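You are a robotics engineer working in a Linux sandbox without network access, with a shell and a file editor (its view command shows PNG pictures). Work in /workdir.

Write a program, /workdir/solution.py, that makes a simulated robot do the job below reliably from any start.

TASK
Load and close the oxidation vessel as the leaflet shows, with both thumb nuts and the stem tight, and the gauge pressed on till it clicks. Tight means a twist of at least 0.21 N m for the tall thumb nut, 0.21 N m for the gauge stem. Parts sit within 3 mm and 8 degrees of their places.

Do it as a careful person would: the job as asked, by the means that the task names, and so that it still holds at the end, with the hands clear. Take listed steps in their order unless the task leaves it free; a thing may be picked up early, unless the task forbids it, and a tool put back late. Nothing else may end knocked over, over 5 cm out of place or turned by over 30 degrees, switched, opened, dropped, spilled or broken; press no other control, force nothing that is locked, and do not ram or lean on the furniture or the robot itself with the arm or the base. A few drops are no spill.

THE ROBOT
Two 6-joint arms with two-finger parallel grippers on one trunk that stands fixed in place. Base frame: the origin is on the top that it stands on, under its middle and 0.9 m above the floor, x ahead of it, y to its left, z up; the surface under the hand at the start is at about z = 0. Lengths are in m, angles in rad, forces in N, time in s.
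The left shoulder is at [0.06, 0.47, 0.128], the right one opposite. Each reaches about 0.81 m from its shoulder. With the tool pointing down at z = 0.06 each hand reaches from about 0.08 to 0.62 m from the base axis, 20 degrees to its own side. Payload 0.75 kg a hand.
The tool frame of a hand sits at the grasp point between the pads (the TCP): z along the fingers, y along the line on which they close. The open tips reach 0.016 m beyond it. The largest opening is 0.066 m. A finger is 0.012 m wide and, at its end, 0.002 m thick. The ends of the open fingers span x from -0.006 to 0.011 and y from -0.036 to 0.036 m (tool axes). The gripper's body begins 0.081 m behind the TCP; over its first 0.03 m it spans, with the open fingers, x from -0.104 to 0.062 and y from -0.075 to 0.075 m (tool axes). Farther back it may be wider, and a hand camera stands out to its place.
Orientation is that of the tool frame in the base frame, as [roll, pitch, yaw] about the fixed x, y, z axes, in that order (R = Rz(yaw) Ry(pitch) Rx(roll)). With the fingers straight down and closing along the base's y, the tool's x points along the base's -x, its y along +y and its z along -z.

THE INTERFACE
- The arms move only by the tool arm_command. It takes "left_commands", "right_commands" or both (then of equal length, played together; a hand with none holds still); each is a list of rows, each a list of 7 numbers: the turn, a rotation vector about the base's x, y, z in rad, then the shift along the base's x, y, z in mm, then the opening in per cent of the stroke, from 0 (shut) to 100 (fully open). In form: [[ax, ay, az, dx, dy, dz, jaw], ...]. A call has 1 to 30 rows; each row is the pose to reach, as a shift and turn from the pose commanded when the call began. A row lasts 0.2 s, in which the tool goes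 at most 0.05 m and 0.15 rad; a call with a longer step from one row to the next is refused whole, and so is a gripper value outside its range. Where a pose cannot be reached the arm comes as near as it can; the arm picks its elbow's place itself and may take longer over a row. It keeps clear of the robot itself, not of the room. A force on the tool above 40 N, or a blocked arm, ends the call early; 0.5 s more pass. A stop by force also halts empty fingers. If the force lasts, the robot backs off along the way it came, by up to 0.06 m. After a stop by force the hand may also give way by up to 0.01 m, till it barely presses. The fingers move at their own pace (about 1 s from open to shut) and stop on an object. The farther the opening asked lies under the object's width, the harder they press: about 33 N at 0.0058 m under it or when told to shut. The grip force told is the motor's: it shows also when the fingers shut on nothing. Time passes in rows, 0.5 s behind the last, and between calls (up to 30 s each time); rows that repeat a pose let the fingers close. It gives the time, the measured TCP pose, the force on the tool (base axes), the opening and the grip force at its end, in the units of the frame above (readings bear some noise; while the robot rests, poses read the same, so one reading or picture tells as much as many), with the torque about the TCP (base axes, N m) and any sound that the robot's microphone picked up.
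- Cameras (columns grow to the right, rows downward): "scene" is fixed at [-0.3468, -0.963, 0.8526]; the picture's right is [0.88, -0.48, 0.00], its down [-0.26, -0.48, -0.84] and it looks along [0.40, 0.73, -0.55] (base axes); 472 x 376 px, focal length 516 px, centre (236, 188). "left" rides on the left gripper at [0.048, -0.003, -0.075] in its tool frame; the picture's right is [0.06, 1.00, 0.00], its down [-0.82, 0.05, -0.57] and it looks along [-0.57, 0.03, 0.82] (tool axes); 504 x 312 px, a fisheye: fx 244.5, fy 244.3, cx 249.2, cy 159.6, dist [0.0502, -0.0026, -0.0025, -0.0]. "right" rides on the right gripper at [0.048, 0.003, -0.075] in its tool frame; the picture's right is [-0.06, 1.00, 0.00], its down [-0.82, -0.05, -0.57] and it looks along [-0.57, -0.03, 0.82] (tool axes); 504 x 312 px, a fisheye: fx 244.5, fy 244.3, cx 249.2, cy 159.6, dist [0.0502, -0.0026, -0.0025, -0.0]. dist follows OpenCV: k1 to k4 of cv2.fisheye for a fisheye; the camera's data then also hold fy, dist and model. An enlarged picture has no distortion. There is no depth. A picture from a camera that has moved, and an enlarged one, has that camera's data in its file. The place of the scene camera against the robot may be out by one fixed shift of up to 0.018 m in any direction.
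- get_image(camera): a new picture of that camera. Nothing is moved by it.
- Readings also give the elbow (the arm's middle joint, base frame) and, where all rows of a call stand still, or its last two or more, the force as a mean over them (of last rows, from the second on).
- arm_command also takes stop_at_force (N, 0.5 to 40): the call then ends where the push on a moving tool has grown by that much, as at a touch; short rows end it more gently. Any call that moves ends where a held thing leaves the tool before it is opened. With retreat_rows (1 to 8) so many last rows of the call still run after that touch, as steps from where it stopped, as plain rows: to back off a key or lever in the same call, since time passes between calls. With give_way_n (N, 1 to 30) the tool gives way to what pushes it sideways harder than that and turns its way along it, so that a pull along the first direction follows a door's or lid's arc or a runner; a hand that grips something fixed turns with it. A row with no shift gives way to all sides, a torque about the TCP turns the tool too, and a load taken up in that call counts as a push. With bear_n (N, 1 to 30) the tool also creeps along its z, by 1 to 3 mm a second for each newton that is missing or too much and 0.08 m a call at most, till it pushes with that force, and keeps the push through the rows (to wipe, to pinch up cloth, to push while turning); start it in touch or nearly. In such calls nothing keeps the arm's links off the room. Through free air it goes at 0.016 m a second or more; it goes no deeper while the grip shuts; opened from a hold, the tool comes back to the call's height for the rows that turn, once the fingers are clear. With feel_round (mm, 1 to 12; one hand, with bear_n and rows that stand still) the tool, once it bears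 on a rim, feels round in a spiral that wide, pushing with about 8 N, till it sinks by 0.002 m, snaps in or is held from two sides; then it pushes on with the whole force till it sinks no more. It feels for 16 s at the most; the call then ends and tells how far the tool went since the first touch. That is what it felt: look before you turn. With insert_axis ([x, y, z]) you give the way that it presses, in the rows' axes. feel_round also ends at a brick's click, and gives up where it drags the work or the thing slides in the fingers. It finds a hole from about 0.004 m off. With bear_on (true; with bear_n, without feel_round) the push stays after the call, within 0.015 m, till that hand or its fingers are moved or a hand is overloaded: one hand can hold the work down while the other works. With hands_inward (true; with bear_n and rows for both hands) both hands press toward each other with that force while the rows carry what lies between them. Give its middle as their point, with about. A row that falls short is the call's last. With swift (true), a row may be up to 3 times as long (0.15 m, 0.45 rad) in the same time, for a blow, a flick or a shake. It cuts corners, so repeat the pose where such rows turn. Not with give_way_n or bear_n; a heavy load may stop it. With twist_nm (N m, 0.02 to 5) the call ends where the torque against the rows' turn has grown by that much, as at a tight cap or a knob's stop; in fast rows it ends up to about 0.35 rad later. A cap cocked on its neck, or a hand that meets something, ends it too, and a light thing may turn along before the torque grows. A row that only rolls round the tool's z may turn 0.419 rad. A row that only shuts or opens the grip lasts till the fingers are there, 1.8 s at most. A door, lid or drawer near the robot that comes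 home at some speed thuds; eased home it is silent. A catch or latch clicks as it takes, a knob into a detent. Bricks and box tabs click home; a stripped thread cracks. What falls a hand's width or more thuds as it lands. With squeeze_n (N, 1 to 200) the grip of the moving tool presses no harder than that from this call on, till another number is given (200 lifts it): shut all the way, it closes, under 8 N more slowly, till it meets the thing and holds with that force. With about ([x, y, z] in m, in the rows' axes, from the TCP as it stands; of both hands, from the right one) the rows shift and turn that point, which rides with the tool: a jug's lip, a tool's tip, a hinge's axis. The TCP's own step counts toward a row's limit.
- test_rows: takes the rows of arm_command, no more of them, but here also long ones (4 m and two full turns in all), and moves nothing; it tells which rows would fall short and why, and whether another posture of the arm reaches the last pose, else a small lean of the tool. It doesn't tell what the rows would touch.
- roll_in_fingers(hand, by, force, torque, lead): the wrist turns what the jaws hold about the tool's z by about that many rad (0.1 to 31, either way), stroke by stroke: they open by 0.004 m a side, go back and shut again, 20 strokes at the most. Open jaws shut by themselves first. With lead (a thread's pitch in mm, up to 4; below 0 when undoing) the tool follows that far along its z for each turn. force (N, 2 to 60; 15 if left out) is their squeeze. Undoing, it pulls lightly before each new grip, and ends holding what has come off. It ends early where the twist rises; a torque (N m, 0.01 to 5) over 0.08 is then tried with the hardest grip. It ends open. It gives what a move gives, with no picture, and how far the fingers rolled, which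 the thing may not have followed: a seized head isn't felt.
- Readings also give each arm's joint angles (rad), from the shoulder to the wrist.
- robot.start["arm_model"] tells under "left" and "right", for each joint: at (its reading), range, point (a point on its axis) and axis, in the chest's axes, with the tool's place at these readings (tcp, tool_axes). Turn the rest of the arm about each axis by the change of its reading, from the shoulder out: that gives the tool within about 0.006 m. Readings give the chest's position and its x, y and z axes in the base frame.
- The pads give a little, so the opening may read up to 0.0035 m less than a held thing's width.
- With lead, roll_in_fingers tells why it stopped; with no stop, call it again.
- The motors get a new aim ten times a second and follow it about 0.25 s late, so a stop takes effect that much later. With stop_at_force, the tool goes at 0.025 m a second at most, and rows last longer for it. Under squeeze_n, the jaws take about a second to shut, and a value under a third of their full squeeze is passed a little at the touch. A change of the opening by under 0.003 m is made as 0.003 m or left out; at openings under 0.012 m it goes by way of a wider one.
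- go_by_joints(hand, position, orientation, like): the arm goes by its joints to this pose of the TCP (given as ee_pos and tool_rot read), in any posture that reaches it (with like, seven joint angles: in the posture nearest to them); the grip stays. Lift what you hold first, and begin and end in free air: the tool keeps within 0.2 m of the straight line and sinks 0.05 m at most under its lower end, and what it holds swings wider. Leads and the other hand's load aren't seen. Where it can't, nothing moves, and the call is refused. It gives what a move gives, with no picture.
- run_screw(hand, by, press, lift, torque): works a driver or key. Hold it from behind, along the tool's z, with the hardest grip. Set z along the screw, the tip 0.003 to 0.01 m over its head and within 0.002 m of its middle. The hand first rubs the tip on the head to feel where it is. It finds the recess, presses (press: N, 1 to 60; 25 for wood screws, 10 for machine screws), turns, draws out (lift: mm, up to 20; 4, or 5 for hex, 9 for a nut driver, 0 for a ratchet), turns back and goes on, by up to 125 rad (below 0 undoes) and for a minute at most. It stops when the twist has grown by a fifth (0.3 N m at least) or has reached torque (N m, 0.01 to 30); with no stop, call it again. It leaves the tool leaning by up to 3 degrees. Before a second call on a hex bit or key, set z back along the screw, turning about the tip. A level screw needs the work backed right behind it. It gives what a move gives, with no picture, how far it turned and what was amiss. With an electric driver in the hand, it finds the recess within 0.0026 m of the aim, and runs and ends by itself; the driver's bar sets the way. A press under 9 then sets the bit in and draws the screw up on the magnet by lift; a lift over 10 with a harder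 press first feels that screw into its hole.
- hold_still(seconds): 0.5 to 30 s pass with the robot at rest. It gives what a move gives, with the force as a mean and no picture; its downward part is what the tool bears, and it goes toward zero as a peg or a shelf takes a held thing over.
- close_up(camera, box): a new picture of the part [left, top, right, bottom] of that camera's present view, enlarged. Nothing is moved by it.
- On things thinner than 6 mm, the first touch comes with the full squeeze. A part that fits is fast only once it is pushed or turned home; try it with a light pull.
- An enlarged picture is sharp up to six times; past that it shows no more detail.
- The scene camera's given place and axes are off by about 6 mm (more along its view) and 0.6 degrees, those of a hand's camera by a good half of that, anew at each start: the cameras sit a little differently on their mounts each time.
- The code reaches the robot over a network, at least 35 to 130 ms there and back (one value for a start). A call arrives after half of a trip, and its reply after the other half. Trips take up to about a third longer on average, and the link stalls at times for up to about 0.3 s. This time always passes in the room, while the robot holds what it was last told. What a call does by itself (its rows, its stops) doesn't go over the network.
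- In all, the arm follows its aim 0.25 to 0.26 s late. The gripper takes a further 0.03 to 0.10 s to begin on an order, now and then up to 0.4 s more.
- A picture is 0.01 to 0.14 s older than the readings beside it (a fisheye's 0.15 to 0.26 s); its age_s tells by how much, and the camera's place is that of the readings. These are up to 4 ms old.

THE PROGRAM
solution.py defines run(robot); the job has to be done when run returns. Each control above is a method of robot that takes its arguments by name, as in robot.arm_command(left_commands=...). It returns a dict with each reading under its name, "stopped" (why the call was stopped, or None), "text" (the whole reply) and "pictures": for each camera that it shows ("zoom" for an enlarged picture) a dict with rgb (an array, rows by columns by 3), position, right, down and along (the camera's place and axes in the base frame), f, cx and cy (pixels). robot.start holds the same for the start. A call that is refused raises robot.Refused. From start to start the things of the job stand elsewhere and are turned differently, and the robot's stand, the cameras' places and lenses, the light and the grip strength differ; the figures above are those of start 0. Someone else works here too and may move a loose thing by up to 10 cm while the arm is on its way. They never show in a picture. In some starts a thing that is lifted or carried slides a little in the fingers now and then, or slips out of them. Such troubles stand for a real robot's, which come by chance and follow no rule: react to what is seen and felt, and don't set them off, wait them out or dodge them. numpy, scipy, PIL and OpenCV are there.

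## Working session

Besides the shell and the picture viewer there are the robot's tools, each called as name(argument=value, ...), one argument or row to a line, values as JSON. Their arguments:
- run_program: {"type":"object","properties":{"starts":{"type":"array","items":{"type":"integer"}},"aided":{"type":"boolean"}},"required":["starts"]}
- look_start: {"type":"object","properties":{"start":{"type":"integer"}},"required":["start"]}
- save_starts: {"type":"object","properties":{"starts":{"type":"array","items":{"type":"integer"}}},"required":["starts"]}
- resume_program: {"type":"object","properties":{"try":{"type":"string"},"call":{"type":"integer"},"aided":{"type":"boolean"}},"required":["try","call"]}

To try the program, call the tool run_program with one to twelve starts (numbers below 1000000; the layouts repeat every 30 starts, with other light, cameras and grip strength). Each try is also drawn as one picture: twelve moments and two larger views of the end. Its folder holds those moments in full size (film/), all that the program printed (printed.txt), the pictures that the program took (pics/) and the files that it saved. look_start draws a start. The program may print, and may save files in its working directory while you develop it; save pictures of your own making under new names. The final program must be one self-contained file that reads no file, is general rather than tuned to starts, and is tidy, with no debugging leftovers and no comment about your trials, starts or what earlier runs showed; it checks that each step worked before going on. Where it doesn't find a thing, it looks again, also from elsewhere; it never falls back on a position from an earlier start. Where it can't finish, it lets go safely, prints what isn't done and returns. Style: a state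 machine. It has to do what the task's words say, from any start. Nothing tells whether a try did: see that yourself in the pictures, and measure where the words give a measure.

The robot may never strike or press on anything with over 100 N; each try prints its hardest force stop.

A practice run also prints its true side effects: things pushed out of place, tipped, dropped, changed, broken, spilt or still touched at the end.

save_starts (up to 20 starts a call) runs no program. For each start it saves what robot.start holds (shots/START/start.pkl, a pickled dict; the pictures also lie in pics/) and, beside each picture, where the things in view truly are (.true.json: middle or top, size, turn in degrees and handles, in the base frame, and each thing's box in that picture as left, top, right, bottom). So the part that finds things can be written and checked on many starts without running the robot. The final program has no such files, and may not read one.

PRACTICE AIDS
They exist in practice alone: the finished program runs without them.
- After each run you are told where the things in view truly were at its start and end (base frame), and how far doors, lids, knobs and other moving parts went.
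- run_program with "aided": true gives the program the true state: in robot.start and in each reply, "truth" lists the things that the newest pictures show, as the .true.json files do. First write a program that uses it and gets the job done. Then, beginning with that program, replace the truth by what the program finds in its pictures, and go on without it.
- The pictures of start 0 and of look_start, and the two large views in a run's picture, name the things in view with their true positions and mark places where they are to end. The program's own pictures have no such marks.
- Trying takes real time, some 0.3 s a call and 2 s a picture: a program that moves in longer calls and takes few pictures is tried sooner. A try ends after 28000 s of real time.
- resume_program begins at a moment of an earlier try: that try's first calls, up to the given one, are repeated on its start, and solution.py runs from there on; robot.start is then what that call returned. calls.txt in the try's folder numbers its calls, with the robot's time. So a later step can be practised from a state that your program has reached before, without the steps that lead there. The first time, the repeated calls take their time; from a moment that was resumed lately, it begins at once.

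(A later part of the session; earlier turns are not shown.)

```bash
cd /workdir && cat src/40_room.py src/45_parts.py src/60_scene.py
```

```text
# -------------------------------------------------------------------- room

TRUNK = Shape(body(PLAIN, 0, 0, 55, 0, 55, 100, 0, 100),
              *[body(PLAIN, 0, z, 32, z, 32, z + 60, 0, z + 60, at=(30 - 0.3 * z, 0)) for z in range(100, 600, 60)])
ARM_BASE = Shape(body(PLAIN, 0, 0, 102, 0, 102, 10, 95, 10, 95, 80, 80, 80, 80, 175, 0, 175))
BOARD_TOP = 0.008
RIB_LEVEL = 0.012
TALLEST_PART = 0.084
TALLEST = 0.275
SIGHT = 0.36


class Thing:
    """A shape and where it is believed to be."""

    def __init__(self, name, shape, pose=None, seated=False):
        self.name, self.shape, self.pose, self.seated = name, shape, pose, seated

    @property
    def middle(self):
        return self.pose.at(self.shape.middle)

    @property
    def skin(self):
        return self.pose.at(self.shape.skin())


class Board(Thing):
    """A flat board. Its shape is the pegs and ribs on it, each as place, radius, height and reach across."""

    def __init__(self, name, length, width, *posts):
        super().__init__(name, Shape(*[body(CLEAR, 0, 0, r, 0, r, z, 0, z, at=(x, y))
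                                       for x, r, z, reach in posts for y in range(-reach, reach + 1, 7)]))
        self.half = np.array([length, width, 0]) * MM / 2

    def outside(self, points):
        return (abs(self.pose.local(points)) - self.half)[:, :2].max(1)


class Room:
    """What the arms must keep clear of, and the search for poses and ways that do."""

    def __init__(self, arms):
        self.boards = [Board("rib board", 190, 76, (-60, 8, 15, 28), (10, 8, 15, 7), (60, 8, 15, 7)),
                       Board("peg board", 220, 60, (-90, 3.5, 21, 0), (-38, 3.5, 21, 0), (12, 8, 15, 7), (72, 12.5, 21, 0))]
        self.things = [Thing("trunk", TRUNK, Pose()), *self.boards]
        self.things += [Thing("arm base", ARM_BASE, Pose(arm.links.shoulder * [1, 1, 0])) for arm in arms]
        self.leaflet = None

    def beside_boards(self, points):
        return np.min([np.ones(len(points))] + [board.outside(points) for board in self.boards if board.pose], 0)

    def floor(self, points):
        """The height of the table or the board under each point."""
        return BOARD_TOP * (self.beside_boards(points) < 0.002)

    def distance(self, points, ignore=()):
        """How far each point is from all that stands on the table."""
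        if self.leaflet is None:
            return points[:, 2] - TALLEST
        ahead, aside, _ = self.leaflet.local(points).T
        gap = np.max([ahead - 0.008, abs(aside) - 0.225, points[:, 2] - TALLEST], 0)
        for thing in self.things:
            if thing.pose and thing not in ignore:
                near = np.linalg.norm(points - thing.middle, axis=1) < thing.shape.size + 0.08
                if near.any():
                    gap[near] = np.minimum(gap[near], thing.shape.distance(thing.pose.local(points[near])))
        return gap

    def clearance(self, arm, pose, opening, load=None, ignore=(), floor=None):
        """The narrowest gap round the arm. Its larger parts are given more room, its fingers may go low."""
        forearm = np.linspace(arm.links.elbow(arm.links.joints(pose)), pose.p - arm.links.hand * pose.axis, 8)
        fine = np.vstack(finger_points(opening, (15.5, 9, 2, -6, -16, -28, -42, -60)) + ([] if load is None else [load]))
        spare = np.r_[np.zeros(len(fine)), np.full(len(HAND_BODY), 0.006), np.full(len(forearm), 0.05)]
        points = np.vstack([pose.at(np.vstack([fine, HAND_BODY])), forearm])
        height = points[:, 2] - (self.floor(points) if floor is None else floor)
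        height[:len(fine)] = 3 * height[:len(fine)] + 0.006
        return (np.minimum(self.distance(points, ignore), height) - spare).min()

    def way(self, arm, start, goal, load=None, ignore=()):
        """The legs of a clear way from start to goal. Away from both it leads over any part, wherever that may be."""
        ends = [(end.p, self.clearance(arm, end, arm.opening, load, ignore) - 0.002) for end in (start, goal)]

        if ends[1][1] < -0.008:
            raise Trouble("there is no room for the %s hand" % arm.side)

        def clear(pose, margin):
            away = min(np.linalg.norm((pose.p - end)[:2]) for end, _ in ends) > 0.05
            return (self.clearance(arm, pose, arm.opening, load, ignore, TALLEST_PART if away else None)
                    > min(margin, *[gap + (10 * margin + 0.04) * np.linalg.norm(pose.p - end) for end, gap in ends]))

        ways = [[(start, goal, straight)] for straight in (True, False)]
        for height, pull in itertools.product(np.arange(0.08, 0.44, 0.035), (0, 0.04, 0.1)):
            a, b = (arm.nearest(end.moved(max(height - end.p[2], 0) * UP
                                          + pull * unit((arm.links.shoulder - end.p) * [1, 1, 0])))
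                    for end in (start, goal))
            ways.append([(start, a, True), (a, b, False), (b, goal, True)])
        for margin, legs in itertools.product((0.03, 0.015, 0.005, 0.0), ways):
            poses = [pose for a, b, straight in legs for pose in arm.path(a, b, 0.02, 0.25, straight)]
            if all(arm.reaches(pose, -0.07) for pose in poses) and all(clear(pose, margin) for pose in poses):
                log("way", margin, len(legs), legs[0][1].p[2]) if margin < 0.01 else None
                return [(a, b, straight) for a, b, straight in legs
                        if len(legs) == 1 or not straight or np.linalg.norm(b.p - a.p) > 1e-4]
        raise Trouble("there is no clear way for the %s arm" % arm.side)

    def go(self, arm, goal, load=None, ignore=(), speed=0.2, exact=False):
        last = arm.lead_in(goal) if exact else [goal]
        poses = [pose for a, b, straight in self.way(arm, arm.aimed, last[0], load, ignore)
                 for pose in arm.path(a, b, 0.2 * speed, 0.13, straight)]
        if not arm.follow(poses + last[1:], rest=1):
            raise Trouble("the %s arm was stopped: %s" % (arm.side, arm.reply["stopped"]))

    def outlooks(self, arm, point, distance):
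        """Free poses from which the camera sees the point, each with the slant of that view."""
        sight = np.array([-np.sin(SIGHT), 0, np.cos(SIGHT)])
        for yaw, tilt, roll in itertools.product(np.arange(12) * np.pi / 6, (-0.6, -0.3, 0, 0.2, 0.4, 0.6, 0.85),
                                                 (0, -0.35, 0.35)):
            R = hand_turn(yaw, tilt, roll)
            pose = Pose(point - R @ (arm.mount.p + distance * sight), R)
            if arm.reaches(pose, 0.08) and self.clearance(arm, pose, 0.066, floor=TALLEST_PART) > 0.02:
                yield pose, np.arccos(-(R @ sight)[2])

    def look_down(self, arm, point, distances):
        """Takes the camera to where it sees the point from above."""
        choices = [(slant + 0.1 * abs(arm.joints(pose) - arm.q).max() + 0.2 * k, pose)
                   for k, distance in enumerate(distances) for pose, slant in self.outlooks(arm, point, distance)]
        if not choices:
            raise Trouble("the %s camera cannot get over [%.2f, %.2f]" % (arm.side, *point[:2]))
        self.go(arm, min(choices, key=lambda choice: choice[0])[1])

    def park(self, arm):
        self.go(arm, Pose(arm.links.shoulder * [1, 1, 0] + [0.24, 0, 0.33], hand_turn(0, -0.2)))
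# ------------------------------------------------------------------- parts

def resting(shape, degrees, headings=1, level=0):
    """Poses of a shape that leans so far, its middle over the origin and its lowest point at that level."""
    R = turn([0, np.radians(degrees), 0]) @ turn(np.pi / 2 * UP)
    lowest = ((shape.skin() - shape.middle) @ R[2]).min()
    return [upright((level * MM - lowest) * UP, 2 * np.pi * k / headings) @ Pose(-R @ shape.middle, R)
            for k in range(headings)]


class Kind:
    """A kind of part, and how it is found, held and seated. Lengths are given in millimetres.

    sure: the least score at which a search counts it as found.
    grips: a width to span, its height on the part, and how far behind the finger tips it is held.
    The first grip is the one to seat it with. ends: a grip along its axis, for when it lies in a tight place.
    squeeze: in newtons. room: how much wider the fingers open.
    wall: a ring is held by its wall, so far from its middle.
    seat: the height of its bottom on its base. entry: the height at which it first meets it.
    over: it is carried to so far above its entry.
    drop: it is let go so far above its seat. thread: it is screwed down by so much, in so many turns.
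    touch: a grip that only sets the finger tips on its top. forces: what they then press with, in newtons.
    ribs: the places along its board where a flat part may lie. Off them it takes its last grip.
    leans: the degrees by which it may lean when it does not stand. It can be laid down at the first.
    """

    def __init__(self, shape, sure, grips, squeeze, seat, entry, over=12, ends=(), room=16, wall=0, drop=0,
                 thread=0, turns=0, touch=None, forces=(), ribs=(), leans=()):
        self.shape, self.sure, self.grips, self.ends, self.squeeze = shape, sure, grips, ends, squeeze
        self.ribs, self.flat, self.turns, self.touch, self.forces = np.array(ribs) * MM, bool(ribs), turns, touch, forces
        self.seat, self.entry, self.hover, self.room, self.wall, self.drop, self.thread = (
            np.array([seat, entry, entry - seat + over, room, wall, drop, thread]) * MM)
        self.standing = resting(shape, 0, 16 if shape is HEAD else 1, 16 * self.flat)[:8]
        self.lying = resting(shape, leans[0], 14) if leans else []
        self.fallen = [pose for lean in leans for pose in resting(shape, lean, 14 if lean < 180 else 1)]
        self.fallen += [resting(shape, 0, level=level)[0] for level in (0, 8) if ribs]
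        self.hooked = resting(shape, 29, 10) + resting(shape, 43, 14) if ribs else []


# The most distinct come first: what has been found is left out of the search for the rest.
KINDS = {
    "coil": Kind(COIL, 0.42, [(37.6, 71, 4)], 6, seat=3, entry=84, drop=15, leans=[90]),
    "ring": Kind(RING, 0.42, [(5.7, 2, 1.5)], 12, seat=-13, entry=9,
                 over=20, room=12, wall=26.6, drop=21.5, touch=(51, 3, 0), forces=[5], ribs=[-60]),
    "cover": Kind(COVER, 0.42, [(15, 14, 3), (46, 6, 3)], 12, seat=80.8, entry=84, leans=[78, 64, 153, 180]),
    "gauge": Kind(GAUGE, 0.38, [(52, 29, 6)], 200, seat=50, entry=61,
                  touch=(0, 38.5, 0), forces=[16, 23, 30], leans=[90, 41, 180]),
    "head": Kind(HEAD, 0.3, [(56, 26, 10)], 200, seat=92, entry=110, over=20, leans=[96]),
    "nut": Kind(NUT, 0.3, [(27.8, 34, 4)], 200, seat=102, entry=110, thread=7.3, turns=5.85,
                ends=[(40, 20, 3)], leans=[84, 60, 110, 180]),
    "stem": Kind(STEM, 0.3, [(27.6, 10, 4), (18.5, 54, 4)], 200, seat=42, entry=50, thread=6, turns=4,
                 ends=[(16, 8, -7)], leans=[95, 75, 115, 180]),
    "washer": Kind(WASHER, 0.45, [(20, 1, 3.5), (20, 1, 1)], 20, seat=100, entry=110, drop=3.5, ribs=[10, 60]),
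    "gasket": Kind(GASKET, 0.27, [(24, 1, 3.5), (24, 1, 1)], 20, seat=40, entry=50, drop=3.5, ribs=[12]),
    "spring": Kind(SPRING, 0.3, [(22.4, 11, 4)], 6, seat=9, entry=17, leans=[90]),
    "liner": Kind(LINER, 0.22, [(46, 78, 6)], 12, seat=20, entry=88, leans=[90]),
}


class Hold(Pose):
    """The tool's pose in a part's frame.

    What is to be spun is held on the wrist's axis, all else mid-pad. Tilted finger tips work with their lower corner.
    """

    def __init__(self, kind, grip, yaw, tilt, firm=False):
        self.grip, self.heading, self.tilt = grip, yaw, tilt
        self.width, level, deep = np.array(grip) * MM
        self.centre, wall = level * UP, kind.wall
        self.opening = self.loose = min(self.width + kind.room, 0.066)
        R = hand_turn(yaw, 0, tilt) if grip in kind.ends else hand_turn(yaw, tilt)
        pad = 1 * MM if kind.thread and not tilt and not firm else 3.5 * MM
        if grip == kind.touch:
            self.opening, wall, pad = self.width, 0, pad - 4.8 * MM * np.sign(tilt)
        elif deep < 2 * MM:
            pad -= 2.8 * MM * np.sign(tilt)
        if wall:
            self.loose = self.width + 4.5 * MM
        super().__init__(self.centre - R @ [pad, wall, 15.5 * MM - deep], R)


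class Part(Thing):
    """A loose part. It goes on its base, so many millimetres along the line of the studs."""

    def __init__(self, name, base, aside=0):
        super().__init__(name, KINDS[name].shape)
        self.kind, self.base, self.aside = KINDS[name], base, aside * MM
        self.last_seen = None
        self.rib_heading = None
        self.in_hand = None
        self.turns_left = self.kind.turns
        self.passes_left = 2 if self.kind.thread else int(name == "gauge")
        self.failures = []
        self.rests = 0

    def on_rib(self, pose):
        return self.rib_heading is not None and bool(RIB_LEVEL < pose.p[2] < 2 * RIB_LEVEL)

    def seat(self, base=None, height=0.0):
        """Its place on its base, which may be given another pose than the believed one."""
        base = base or (self.base.pose if self.base.seated else self.base.seat())
        return base @ Pose([self.aside, 0, self.kind.seat + height])
# ------------------------------------------------------------------- scene

ROUND = np.vstack([np.eye(3), -np.eye(3)])


class Scene(Room):
    """The room with the vessel and its parts, and the looks that keep track of them."""

    def __init__(self, arms):
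        super().__init__(arms)
        self.arms = arms
        self.vessel = Thing("vessel", VESSEL, seated=True)
        self.sightings = []
        self.empty_places = []
        self.seen = None
        liner, head = Part("liner", self.vessel), Part("head", self.vessel)
        cover, stem = Part("cover", liner), Part("stem", head)
        self.parts = [liner, Part("coil", liner), cover, Part("spring", cover), Part("ring", cover), head,
                      *[Part(name, self.vessel, x) for name in ("washer", "nut") for x in (STUD, -STUD)],
                      Part("gasket", head), stem, Part("gauge", stem)]
        self.things += [self.vessel] + self.parts

    def stack(self, without=None):
        """The vessel and all that is seated on it, as one shape."""
        shape = VESSEL
        for part in self.parts:
            if part.seated and part is not without and part.name != "coil":
                shape = shape.plus(part.shape, self.vessel.pose.inverse() @ part.pose)
        return shape

    def sight_vessel(self, arm, shot, blur):
        """Adds a picture of the vessel to the calibration; False if it does not show it well."""
        view, known = arm.view(shot), sum(sighting[0] is arm for sighting in self.sightings)
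        found = fit(view, VESSEL, [self.vessel.pose], spread(0.03 / (1 + known) ** 0.6, 0.06), tries=8)
        if found.quality < 0.48 or found.count < 200:
            return False
        self.sightings.append((arm, shot[1], view.camera.inverse() @ found.pose, blur))
        self.vessel.pose = calibrate(self.sightings, self.arms, self.vessel.pose)
        return True

    def find_vessel(self, shots):
        rests, fits = resting(VESSEL, 0, 12)[:6], []
        for arm, shot in shots:
            view = arm.view(shot)
            for pose in search(view, VESSEL, rests, keep=1):
                found = fit(view, VESSEL, [pose], spread(0.02, (0.06, 0.06, 0.2)), tries=2)
                if found.count > 100 and np.linalg.norm(found.pose.p[:2]) > 0.12:
                    fits.append((found.quality * min(found.count, 300), found.pose, view, arm, shot))
        fits.sort(key=lambda entry: -entry[0])
        for _, pose, _, arm, shot in fits:
            if not self.sightings:
                same = {view: other for _, other, view, _, _ in fits if np.linalg.norm(other.p - pose.p) < 0.09}
                self.vessel.pose = headed(VESSEL, pose, same)
            if np.linalg.norm(pose.p - self.vessel.pose.p) < 0.09:
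                self.sight_vessel(arm, shot, 2.5)
        if not self.sightings:
            raise Trouble("the vessel is not to be seen")

    def locate(self, parts, shots, fallen=False, surer=0.0):
        """Looks for the parts in the shots and sets the poses of those that it finds."""
        views, stack = [arm.view(shot) for arm, shot in shots], [(self.stack(), self.vessel.pose)]
        for view in views:
            view.hide(self.leaflet.at(list(itertools.product([0], (-0.215, 0.215), (0, 0.31)))))
            for part in self.parts:
                if part.pose and not part.seated:
                    view.hide(part.skin)
        for name, kind in KINDS.items():
            wanted = [part for part in parts if part.name == name]
            rests = kind.standing + (kind.fallen if fallen else kind.lying if kind.thread else [])
            places = self.candidates(views, kind, rests, stack, kind.sure + surer) if wanted else ()
            for part, (score, pose, each) in zip(wanted, places):
                part.pose = part.last_seen = headed(HEAD, pose, each) if name == "head" and pose.lean < 0.3 else pose
                log("located", name, round(score, 2), part.middle, np.degrees(pose.lean).round())
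                if kind.flat and (pose.p[2] > RIB_LEVEL or not fallen):
                    self.find_ribs([arm.view(shot) for arm, shot in shots], part)
                for view in views:
                    view.hide(each.get(view, pose).at(kind.shape.skin()))

    def candidates(self, views, kind, rests, others, least):
        """The places where the views show a part of this kind with at least that score, the surest first."""
        shape, tried = kind.shape, []
        for view in views:
            for pose in search(view, shape, rests):
                middle = pose.at(shape.middle)
                known = any(np.linalg.norm(middle - other.at(shape.middle)) < 0.012
                            and (score > 0.5 or np.linalg.norm(other.R - pose.R) < 0.3) for score, other, _ in tried)
                free = abs(middle[1] - self.vessel.pose.p[1]) < 0.52 and self.distance(middle[None], self.boards)[0] > 0
                if free and not known:
                    found = judge(views, shape, pose, others)
                    tried.append(judge(views, shape, found[1], others) if found[0] > 0.6 * kind.sure else found)
        sure = []
        for score, pose, each in sorted(tried, key=lambda found: -found[0]):
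            middle = pose.at(shape.middle)
            score *= 0.7 ** sum(its is kind and np.linalg.norm(middle - place) < 0.02 for its, place in self.empty_places)
            if score > least and all(np.linalg.norm((middle - other.at(shape.middle))[:2]) > 1.9 * shape.radius
                                     for _, other, _ in sure):
                sure.append((score, pose, each))
        log("  candidates", [round(found[0], 2) for found in sorted(tried, key=lambda found: -found[0])[:6]])
        return sure

    def find_ribs(self, views, part):
        """Finds the board that a flat part lies on, and so the way its rib runs."""
        board = self.boards[part.name == "gasket"]
        pose = find_board(views, board, part)
        part.rib_heading = pose and pose.yaw + np.pi / 2
        board.pose = pose or board.pose

    def hiding(self, part):
        """The things near a part that may hide some of it."""
        return [(thing.shape, thing.pose) for thing in [self.vessel] + self.parts if thing is not part and thing.pose
                and np.linalg.norm(thing.middle - part.middle) < thing.shape.size + part.shape.size + 0.03]

    def as_seen(self, pose):
        """A place on the vessel, by the latest sight of the vessel."""
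        return self.seen @ self.vessel.pose.inverse() @ pose

    def sight(self, arm, part, doubt):
        """Fits a resting part again; gives its pose as seen from where the hand is."""
        if part.seated:
            self.inspect(arm, part, min(doubt, 4 * MM))
            return self.as_seen(part.pose)
        kind, guess, lean, others = part.kind, part.pose, 0.03 + 5 * doubt, self.hiding(part)
        if guess.lean < (0.3 if part.name == "spring" else 0.12):
            guess, lean = guess.moved(0, turn_vector(swing(guess.axis, UP)), part.middle), 0.012
        rests = [rest.moved(part.middle * [1, 1, 0]) for rest in kind.standing + kind.fallen if doubt > 5 * MM]
        view = arm.look(part.skin, 0.006 + 2.5 * doubt)
        close = spread((doubt, doubt, 1.5 * MM + 0.25 * doubt), (lean, lean, 0.02 + 10 * doubt))
        loose = spread((doubt + 2 * MM, doubt + 2 * MM, 5 * MM), 0.15 if rests or kind.flat else 2 * lean)
        found = fit_anyhow(view, part.shape, guess, close, [guess] + rests, loose, others)
        if part.name == "head" and rests and found.pose.lean < 0.3:
            found = fit_ears(view, found.pose, close, others)
        if found.quality < 0.24:
            self.empty_places.append((part.kind, part.middle))
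            part.pose = None
            raise Trouble("the %s is not where it was" % part.name)
        part.pose = part.last_seen = found.pose
        return found.pose

    def sight_held(self, arm, part, view, others=()):
        """Fits the held part; it may have slid, swivelled and turned between the pads."""
        tool = arm.pose
        held, grip = tool @ part.in_hand, tool.at([3.5 * MM, 0, 12 * MM])
        swivel = 0.015 if part.name == "spring" else 0.11
        close = spread((1.2 * MM, 0.5 * MM, 1.2 * MM), (0.015, 0.03, 0.03), tool.R)
        found = fit_anyhow(view, part.shape, held, close,
                           [held.moved(0, k * swivel * tool.R[:, 1], grip) for k in (0, -0.8, 0.8, -2, 2, -4, 4)],
                           spread((5 * MM, 0.7 * MM, 5 * MM), (0.03, swivel, 0.03), tool.R), others)
        if part.name == "head":
            found = fit_ears(view, found.pose, close, others)
        if found.quality < 0.22:
            raise Trouble("the %s is not seen in the hand" % part.name)
        part.in_hand = tool.inverse() @ found.pose

    def sight_both(self, arm, part, doubt):
        """Fits the held part and the vessel in one picture; gives the pose of the part's base as seen from here."""
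        held, stack = arm.pose @ part.in_hand, self.stack()
        entry = part.seat(height=part.kind.entry - part.kind.seat)
        view = arm.look(np.vstack([held.at(part.shape.skin()), entry.at(0.035 * ROUND)]))
        self.sight_held(arm, part, view, [(stack, self.seen)])
        found = fit(view, stack, [self.seen], spread((doubt, doubt, min(doubt, 2.5 * MM)), 0.01),
                    [(part.shape, arm.pose @ part.in_hand)])
        if found.quality < 0.22:
            raise Trouble("the vessel is not seen under the %s" % part.name)
        self.seen = found.pose
        return self.as_seen(part.base.pose)

    def inspect(self, arm, part, doubt):
        """Takes a picture of the part's seat, and fits the vessel in it."""
        seat = self.as_seen(part.seat())
        view = arm.look(seat.at(np.vstack([part.shape.skin(), 0.035 * ROUND])))
        self.seen = fit(view, self.stack(part), [self.seen], spread(doubt, 0.01), [(part.shape, seat)]).pose
        return view

    def off_seat(self, view, part):
        """The fit of a part against its seat, or None if the view does not show it there."""
        seat, others = self.as_seen(part.seat()), [(self.stack(part), self.seen)]
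        found = fit_anyhow(view, part.shape, seat, spread((MM, MM, 1.5 * MM + part.kind.thread / 2), 0.02),
                           [seat] + [seat @ pose for pose in part.kind.hooked],
                           spread((2.5 * MM, 2.5 * MM, 6 * MM), (0.12, 0.12, 0.03)), others)
        if part.name in ("head", "washer", "stem"):
            there = found.quality > 0.37 + 0.4 * min(found.pose.lean, 0.55)
        else:
            there = found.quality > 0.27 and (part.name in ("coil", "nut")
                                              or likeness(view, part.shape, found.pose, others) > 0.6)
        if part.name == "head":
            found.pose = headed(HEAD, found.pose, {view: found.pose})
        found.pose = seat.inverse() @ found.pose
        log("inspect", part.name, found.quality, there, found.pose.p * 1000, np.degrees(found.pose.lean))
        sunk = found.pose.p[2] < -(3 if part.name == "ring" else 6) * MM - part.kind.thread / 2
        return found if there and found.count > 70 and not sunk else None
```

```bash
cd /workdir && cat src/80_job.py
```

```text
# --------------------------------------------------------------------- job

SURVEY = {"left": [(0.28, 0.14), (0.08, 0.17), (0.16, 0.38), (0.33, 0.42), (0.5, 0.38), (0.46, 0.15)],
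          "right": [(0.48, -0.29), (0.3, -0.3), (0.12, -0.29), (0.08, -0.06), (0.28, -0.04), (0.46, -0.06)]}
STROKE = 2.6
TIGHT = 0.21
TWIST_DOUBT = 0.08
MOST_FAILURES = 9


class Job:
    """The state machine. Each state is a method that returns the next state; any trouble leads to recover."""

    def __init__(self, robot):
        self.refused = robot.Refused
        self.sounds, self.sweeps = [], 0
        self.arms = [Arm(robot, side, self.sounds) for side in SURVEY]
        self.scene = Scene(self.arms)
        self.arm = self.part = self.move = self.shots = self.base = self.before = None
        self.state = self.survey

    def run(self):
        while self.state:
            try:
                following = self.state()
            except (Trouble, self.refused) as trouble:
                print("%s: %s" % (self.state.__name__, trouble))
                following = {self.recover: self.give_up, self.give_up: self.clear_hands,
                             self.clear_hands: self.report}.get(self.state, self.recover)
            self.before, self.state = self.state, following

    # ---- helpers

    def use(self, arm):
        """Makes this the working arm and takes the other one out of the way."""
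        for other in self.arms:
            if other is not arm and self.arm in (None, other):
                self.scene.park(other)
        self.arm = arm

    def look_down(self, point, distances):
        self.use(min(self.arms, key=lambda arm: np.linalg.norm(arm.links.shoulder - point) - 0.12 * (arm is self.arm)))
        self.scene.look_down(self.arm, point, distances)

    def sweep(self):
        """Pictures of the whole table from above, each time from other places."""
        shots, shift = [], 0.05 * bool(self.sweeps) * turn(2.4 * self.sweeps * UP)[:, 0]
        self.sweeps += 1
        for arm in self.arms:
            self.use(arm)
            for x, y in SURVEY[arm.side]:
                self.scene.look_down(arm, shift + [x, y, 0], (0.42, 0.48, 0.55))
                shots.append((arm, arm.snap(WIDE)))
        return shots

    def holding(self):
        width = self.move.hold.width
        return max(0.6 * width - MM, width - 5.5 * MM) < self.arm.opening < width + 5 * MM

    def need_hold(self):
        if not self.holding():
            raise Trouble("the %s is not in the hand" % self.part.name)

    @property
    def clicked(self):
        """Whether the gauge has been heard to snap on, and not to come off since."""
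        heard = " ".join(self.sounds)
        return max(heard.rfind("snap"), heard.rfind("click")) > heard.rfind("pop")

    @property
    def held(self):
        return self.arm.pose @ self.part.in_hand

    @property
    def load(self):
        return self.part.in_hand.at(self.part.shape.skin())

    def look_at_held(self):
        self.need_hold()
        self.scene.sight_held(self.arm, self.part, self.arm.look(self.arm.pose.at(self.load)))

    def miss(self, height, doubt):
        """Looks how far the held part is from a place so high over its seat."""
        self.need_hold()
        self.base = self.scene.sight_both(self.arm, self.part, doubt)
        return self.part.seat(self.base, height).p - self.held.p

    def let_go(self, pose):
        """Opens the fingers and draws them clear of the part, which stays at that pose."""
        arm, part = self.arm, self.part
        tool = arm.pose
        tall = max((tool.at(TIP) - (tool @ self.move.hold.inverse()).at(part.shape.skin())) @ tool.axis)
        arm.open_to(self.move.hold.loose, squeeze_n=200)
        part.in_hand, part.pose, part.last_seen = None, pose, pose
        arm.back_off(max(tall, 0) + 0.025)
        arm.open_to(0.066)

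    def stroke(self, angle, squeeze, step, **options):
        """Turns the part on its thread by up to that angle. At the wrist's end the fingers go back for a new grip."""
        arm, part = self.arm, self.part
        if arm.q[5] > STROKE - 0.1:
            arm.open_to(self.move.hold.width + 0.009)
            arm.spin(-STROKE - arm.q[5])
            height = part.kind.thread * max(part.turns_left - 0.8, 0) / part.kind.turns
            level = (self.scene.as_seen(part.seat(height=height)) @ self.move.hold).p[2]
            arm.push((level - arm.pose.p[2]) * UP, rest=0)
            arm.open_to(0, squeeze_n=squeeze)
            self.need_hold()
        part.turns_left -= arm.spin(min(angle, STROKE - arm.q[5], 29 * step), step, **options) / (2 * np.pi)
        log("stroke", part.turns_left, arm.twist, arm.pose.p * 1000, arm.opening, arm.reply[arm.side + "_wrist_force"], [t[3] for t in tz(part.name)])
        self.need_hold()

    def verdict(self, found):
        """Whether the part is on its seat and whether it is home there, by its fit against the seat."""
        part, aside, above = self.part, np.linalg.norm(found.pose.p[:2]), found.pose.p[2]
        seated = aside < 4 * MM and above < 4 * MM + part.kind.thread and found.pose.lean < 0.13
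        if part.name == "ring":
            return aside < 8 * MM and above < 0.025, seated and found.quality > 0.65 - 0.07 * len(part.failures)
        if part.name == "head":
            return seated and abs(found.pose.yaw) < 0.15, True
        if part.kind.thread:
            return (seated and part.turns_left < part.kind.turns,
                    not part.passes_left and (not part.turns_left or above < 2 * MM))
        return seated, part.name != "gauge" or self.clicked

    # ---- getting to know the table

    def survey(self):
        self.scene = Scene(self.arms)
        self.shots = self.sweep()
        for arm in self.arms:
            arm.errors = np.zeros(9)
            arm.find_camera([shot for its, shot in self.shots if its is arm])
        self.scene.find_vessel(self.shots)
        return self.calibrate

    def calibrate(self):
        """Each arm looks at the vessel in postures that differ as much as they can."""
        scene = self.scene
        for arm in self.arms[::-1]:
            self.use(arm)
            point = scene.vessel.pose.p * [1, 1, 0] + 0.06 * UP
            poses = [pose for distance in (0.33, 0.39, 0.46) for pose, slant in scene.outlooks(arm, point, distance)
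                     if slant < 0.75]
            angles = np.array([arm.joints(pose) for pose in poses]) * [2, 2, 2, 2, 2, 1]
            chosen, seen = [np.linalg.norm(angles - angles.mean(0), axis=1).argmin()], 0
            while len(chosen) < 9:
                chosen.append(np.linalg.norm(angles[:, None] - angles[chosen], axis=2).min(1).argmax())
            for k in chosen[:1] + sorted(chosen[1:6], key=lambda k: angles[k, 5]) + chosen[6:]:
                if seen < 6:
                    scene.go(arm, poses[k])
                    box = arm.box_round(scene.vessel.skin, 0.03 if seen else 0.055)
                    seen += scene.sight_vessel(arm, arm.snap(box), 1)
            if seen < 3:
                raise Trouble("the %s camera does not find the vessel" % arm.side)
        return self.take_stock

    def take_stock(self):
        scene = self.scene
        scene.leaflet = find_leaflet([arm.view(shot) for arm, shot in self.shots], scene.vessel.pose)
        scene.locate(scene.parts, self.shots)
        self.shots, scene.seen = None, scene.vessel.pose
        return self.choose

    # ---- one part after the other

    def choose(self):
        """Picks the next step of the leaflet. Both nuts are run down first, and then tightened by turns."""
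        waiting = [part for part in self.scene.parts if not part.seated][:1]
        loose = [part for part in self.scene.parts[::-1] if part.seated and part.passes_left]
        if loose and not any(part.name == "nut" for part in waiting):
            self.part = max(loose, key=lambda part: (part.passes_left, part.turns_left > 0.8))
        elif waiting:
            self.part = waiting[0]
        else:
            return self.clear_hands
        if len(self.part.failures) + self.part.rests / 2 > MOST_FAILURES:
            return self.give_up
        return self.plan if self.part.pose else self.find

    def find(self):
        """Looks for a part that is not where it was: near its last place, all over the table, and on its seat."""
        scene, part, shots = self.scene, self.part, []
        for shift in ((0, 0), (0.1, 0.05), (-0.1, -0.05), (0.05, -0.12), (-0.05, 0.12)) if part.last_seen else ():
            point = np.r_[part.last_seen.p[:2] + shift, 0]
            self.look_down(point, (0.36, 0.42, 0.5))
            shots.append((self.arm, self.arm.snap(WIDE)))
            scene.locate([part], shots, fallen=True, surer=0.13)
            if part.pose:
                return self.examine
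        scene.locate([part], shots + self.sweep(), fallen=bool(shots or part.failures))
        return self.examine if part.pose else self.revisit

    def examine(self):
        """Takes a closer look at how a part lies."""
        self.look_down(self.part.middle, (0.19, 0.23, 0.28, 0.34, 0.42))
        self.scene.sight(self.arm, self.part, 0.01)
        return self.plan

    def plan(self):
        part = self.part
        move = Planner(self.scene, part, self.arm).next_move()
        if move.score <= 0:
            part.pose = part.pose if part.seated else None
            raise Trouble("no arm can take the %s to its place" % part.name)
        self.move, self.scene.seen = move, self.scene.vessel.pose
        self.use(move.arm)
        return self.reach

    def reach(self):
        """Brings the open fingers round the part, looking again at each stage."""
        arm, part, hold, scene = self.arm, self.part, self.move.hold, self.scene
        planned = part.pose
        tool = planned @ hold
        near = 0.006 + max((tool.at(TIP) - part.skin) @ tool.axis) + part.kind.drop * part.seated

        def goal(doubt):
            seen = scene.sight(arm, part, doubt)
            if part.name == "head" or seen.lean > 0.5:
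                return seen @ hold
            rise = part.kind.wall * tool.R[:, 1] @ seen.axis
            return Pose(seen.at(hold.centre) - tool.R @ hold.local(hold.centre), tool.R).up(rise)

        arm.open_to(hold.opening)
        scene.go(arm, arm.nearest(tool.moved(-(near + 0.035) * tool.axis)), exact=True)
        place = goal(0.01)
        if (np.linalg.norm(place.p - tool.p) > 0.025 or np.linalg.norm(place.R - tool.R) > 0.5
                or part.pose.axis @ planned.axis < 0.87 or part.on_rib(planned) != part.on_rib(part.pose)):
            return self.plan
        for _ in range(3):
            arm.approach(place.moved(-near * place.axis), 1.1 * MM, 3)
            place = goal(2.5 * MM)
            miss = arm.pose.local(place.p)
            log("grasp miss", miss * 1000, near)
            if np.hypot(*miss[:2]) < 1.6 * MM:
                break
        arm.aim = arm.q
        flat = part.kind.flat and not part.seated and not part.on_rib(part.pose)
        for _ in range(3):
            if np.hypot(*miss[:2]) > 5 * MM:
                break
            arm.move(arm.pose.moved((miss[2] - 0.5 * MM) * arm.pose.axis), 0.05, rest=1)
            before, miss = miss, arm.pose.local(goal(1.5 * MM).p)
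            log("grasp depth", miss * 1000)
            if (-(2 if part.kind.flat else 4.5) * MM < miss[2] < (3 if flat else 1.5) * MM
                    or miss[2] > max(0.75 * before[2], 5 * MM)):
                break
        if np.linalg.norm(miss) > 5 * MM:
            raise Trouble("the fingers do not get round the %s" % part.name)
        if flat:
            arm.push(-0.003 * UP)
        return self.lift if not part.seated else self.tighten if part.kind.thread else self.press

    def lift(self):
        arm, part, hold = self.arm, self.part, self.move.hold
        arm.open_to(0, squeeze_n=part.kind.squeeze)
        log("closed", arm.opening, arm.reply[arm.side + "_grip_force"])
        if part.kind.flat and arm.opening > hold.width + 2.5 * MM:
            arm.open_to(hold.opening)
            arm.back_off(2 * MM, UP)
            arm.open_to(0)
        self.need_hold()
        part.in_hand = arm.pose.inverse() @ part.pose
        part.in_hand.p[1] += part.kind.wall - part.in_hand.at(hold.centre)[1]
        part.pose = None
        arm.back_off(0.04, UP)
        self.look_at_held()
        part.turns_left = part.kind.turns
        log("held", arm.opening, part.in_hand.at(hold.centre) * 1000, np.degrees(turn_vector(part.in_hand.R @ hold.R)))
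        return self.set_down if self.move.rest else self.carry

    def set_down(self):
        """Stands or lays the part on the table, so that it can be taken anew in a better hold."""
        arm, part, rest = self.arm, self.part, self.move.rest
        self.scene.go(arm, rest.up(0.025) @ part.in_hand.inverse(), self.load, speed=0.15, exact=True)
        for _ in range(2):
            self.look_at_held()
            level = swing(self.held.axis, rest.axis)
            log("setting", self.held.p, np.degrees(np.linalg.norm(turn_vector(level))))
            goal = arm.nearest(Pose(rest.p + 0.014 * UP, level @ self.held.R) @ part.in_hand.inverse())
            if (np.linalg.norm(turn_vector(level)) < (0.07 if rest.lean > 0.5 else 0.02)
                    or self.scene.clearance(arm, goal, arm.opening) < 0):
                break
            arm.approach(goal, 4 * MM)
        arm.push((rest.at(part.shape.skin())[:, 2].min() - arm.pose.at(self.load)[:, 2].min() - 0.007) * UP)
        log("set", self.held.p, np.degrees(self.held.lean))
        part.rests += 1
        self.let_go(Pose([*self.held.p[:2], rest.p[2]], rest.R))
        return self.choose

    def carry(self):
        arm, part = self.arm, self.part
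        seat = Planner(self.scene, part, arm).placing(arm, self.move.hold, part.in_hand).rest
        if seat is None:
            raise Trouble("the %s cannot be seated as it is held" % part.name)
        over = arm.nearest(seat.up(part.kind.hover) @ part.in_hand.inverse())
        self.scene.go(arm, over, self.load, speed=0.15, exact=True)
        self.scene.seen = self.scene.vessel.pose
        return self.align

    def align(self):
        """Brings the part right over its entry, by what the camera sees of both."""
        arm, part = self.arm, self.part
        height = part.kind.entry - part.kind.seat + 0.005
        for k in range(6):
            miss, held = self.miss(height, 1.5 * MM if k else 4.5 * MM), self.held
            seat = part.seat(self.base, height)
            R = swing(held.axis, UP) @ held.R
            if part.name == "head":
                R = turn(UP * wrap(seat.yaw - Pose(R=R).yaw, np.pi)) @ R
            askew = turn_vector(R @ held.R.T) * [1, 1, 2.5]
            log("miss", miss * 1000, np.degrees(askew))
            if k == 5 or k and (np.linalg.norm(miss * [1, 1, 0.1]) < (0.5 + 0.1 * k) * MM
                                and np.linalg.norm(askew) < 0.02 + 0.005 * k):
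                return self.insert
            arm.approach(Pose(seat.p, R) @ part.in_hand.inverse(), 0.55 * MM if k else 0.9 * MM, 4, part.in_hand.p)

    def insert(self):
        """Lowers the part, first just into its entry and then all the way. Where it hangs, it is nudged to the middle."""
        arm, part, kind = self.arm, self.part, self.part.kind
        deeper = max(self.move.hold.at(TIP)[2] - part.in_hand.local(TIP)[2], 0)
        entry, lowest = kind.entry - kind.seat, kind.drop + kind.thread + deeper * bool(kind.drop)
        above = self.held.p[2] - part.seat(self.base).p[2]
        arm.aim = arm.q
        for height in [entry - 0.009, lowest] if entry > lowest + 0.016 else [lowest]:
            nudge = 0
            for _ in range(1 if kind.flat else 2):
                arm.push(nudge - (above - height + (0.004 if height == kind.thread else 0)) * UP)
                miss = self.miss(0, 2 * MM)
                before, above, nudge = above, -miss[2], np.clip(miss * [1, 1, 0], -1.5 * MM, 1.5 * MM)
                log("lowered", (self.held.p - part.seat(self.base).p) * 1000, "wanted", height * 1000, np.degrees(self.held.lean), arm.reply[arm.side + "_wrist_force"])
                if above < height + 0.003 or above > before - 0.004:
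                    break
            if above > height + (4.5 if not kind.flat else 3 if self.held.lean < 0.1 else 2) * MM:
                raise Trouble("the %s does not go in" % part.name)
        return self.screw if kind.thread else self.release

    def screw(self):
        """Runs a nut or the stem down its thread with a light grip, till it is nearly home."""
        part = self.part
        part.in_hand, part.pose, part.seated = None, part.seat(), True
        while part.turns_left > 0.15:
            self.stroke(2 * np.pi * (part.turns_left - 0.1), 12, 0.4, twist_nm=0.15)
            if self.arm.reply["stopped"]:
                break
        return self.release

    def tighten(self):
        """Turns on in small steps with the hardest grip, till three of the last few have met a high twist.

        One is enough where the fingers begin to roll off the part.
        """
        arm, part, highs, places = self.arm, self.part, [], []
        arm.open_to(0, squeeze_n=200)
        grip, rolling = arm.opening, False
        while sum(highs[-7:]) < (1 if rolling else 3):
            if part.turns_left < -3:
                part.seated, part.pose, part.turns_left = False, part.seat(height=part.kind.thread), 0
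                raise Trouble("the %s does not come tight" % part.name)
            self.stroke(max(0.15, 2 * np.pi * (part.turns_left - 0.15)), 200, 0.08)
            highs.append(arm.twist > TIGHT + TWIST_DOUBT)
            places = places[-2:] + [arm.pose.p[:2]]
            rolling = arm.opening < grip - 1.5 * MM or np.linalg.norm(places[-1] - places[0]) > 3 * MM
        part.turns_left *= part.turns_left > 0.8
        part.passes_left -= 1
        return self.release

    def press(self):
        """Presses with the finger tips: the seal ring down onto the rim, the gauge till it clicks."""
        arm, part = self.arm, self.part
        for force in part.kind.forces:
            if not (part.name == "gauge" and self.clicked):
                arm.bear(force, 12)
                log("PRESS", force, arm.reply[arm.side + "_wrist_force"], arm.pose.p * 1000, tz(part.name))
        arm.back_off(0.007, UP)
        arm.open_to(0.066)
        arm.back_off(0.033, UP)
        part.passes_left = 0
        return self.check

    def release(self):
        self.let_go(self.part.seat())
        return self.check

    def check(self):
        """Looks whether the part is on its seat, and whether it is home there. A doubt gets a second look."""
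        scene, part = self.scene, self.part
        view = scene.inspect(self.arm, part, 3 * MM)
        found = scene.off_seat(view, part)
        seated, home = self.verdict(found) if found else (False, False)
        if not seated and self.before != self.revisit:
            return self.revisit
        part.seated, part.pose = seated, found and part.seat() @ found.pose
        if not seated:
            raise Trouble("the %s is not on its seat" % part.name)
        if part.name == "ring":
            low_side = unit(part.pose.axis * [1, 1, 0]) * np.clip(part.pose.lean - 0.3, 0, 0.2) * 0.012
            part.pose = upright(part.seat().p + low_side, np.arctan2(-part.pose.axis[0], part.pose.axis[1]))
            for other in (other for other in scene.parts[::-1] if other.name in ("spring", "cover") and other.seated):
                if scene.off_seat(view, other):
                    break
                other.seated, other.pose = False, None
        else:
            part.pose = part.seat()
        if not home and not part.passes_left:
            part.passes_left = 1
            raise Trouble("the %s is not home" % part.name)
        part.passes_left *= not home
        return self.choose

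    def revisit(self):
        """Brings a camera straight over the part's seat."""
        self.look_down(self.part.seat().p, (0.2, 0.25, 0.3))
        self.scene.seen = self.scene.vessel.pose
        return self.check

    # ---- endings

    def recover(self):
        """Gets the hand out of trouble. A part that keeps failing as it is held is put back and taken anew."""
        arm, part = self.arm, self.part
        if part is None:
            return self.survey if self.sweeps < 3 else self.give_up
        part.failures.append((arm, arm.aimed))
        if len(part.failures) > MOST_FAILURES + 3:
            return self.give_up
        if part.in_hand and self.holding():
            arm.back_off(0.03, UP)
        if part.in_hand and self.holding():
            if len(part.failures) % 3 == 0 or len(part.failures) > MOST_FAILURES:
                self.move = self.move._replace(rest=part.last_seen)
            return self.set_down if self.move.rest else self.carry
        if part.in_hand:
            part.last_seen, part.in_hand = self.held, None
        if self.before in (self.find, self.examine, self.plan, self.check, self.revisit):
            return self.choose
        arm.open_to(self.move.hold.loose, squeeze_n=200)
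        if arm.pose.p[2] < 0.25:
            arm.back_off(0.05)
        arm.open_to(0.066)
        over_seat = np.linalg.norm((arm.pose.at(TIP) - part.seat().p)[:2]) < 0.04
        return self.check if over_seat and (part.seated or not part.pose) else self.choose

    def give_up(self):
        """Lowers what the hand still holds till it rests, and lets go."""
        if self.part and self.part.in_hand and self.holding():
            self.arm.push(-self.arm.pose.at(self.load)[:, 2].min() * UP, stop_at_force=10)
            self.let_go(self.held)
        return self.clear_hands

    def clear_hands(self):
        for arm in self.arms:
            self.scene.park(arm)
        return self.report

    def report(self):
        undone = [part.name for part in self.scene.parts if not part.seated or part.passes_left]
        print("Not done: " + ", ".join(undone) if undone else "The vessel is loaded and closed.")


def run(robot):
    Job(robot).run()
```

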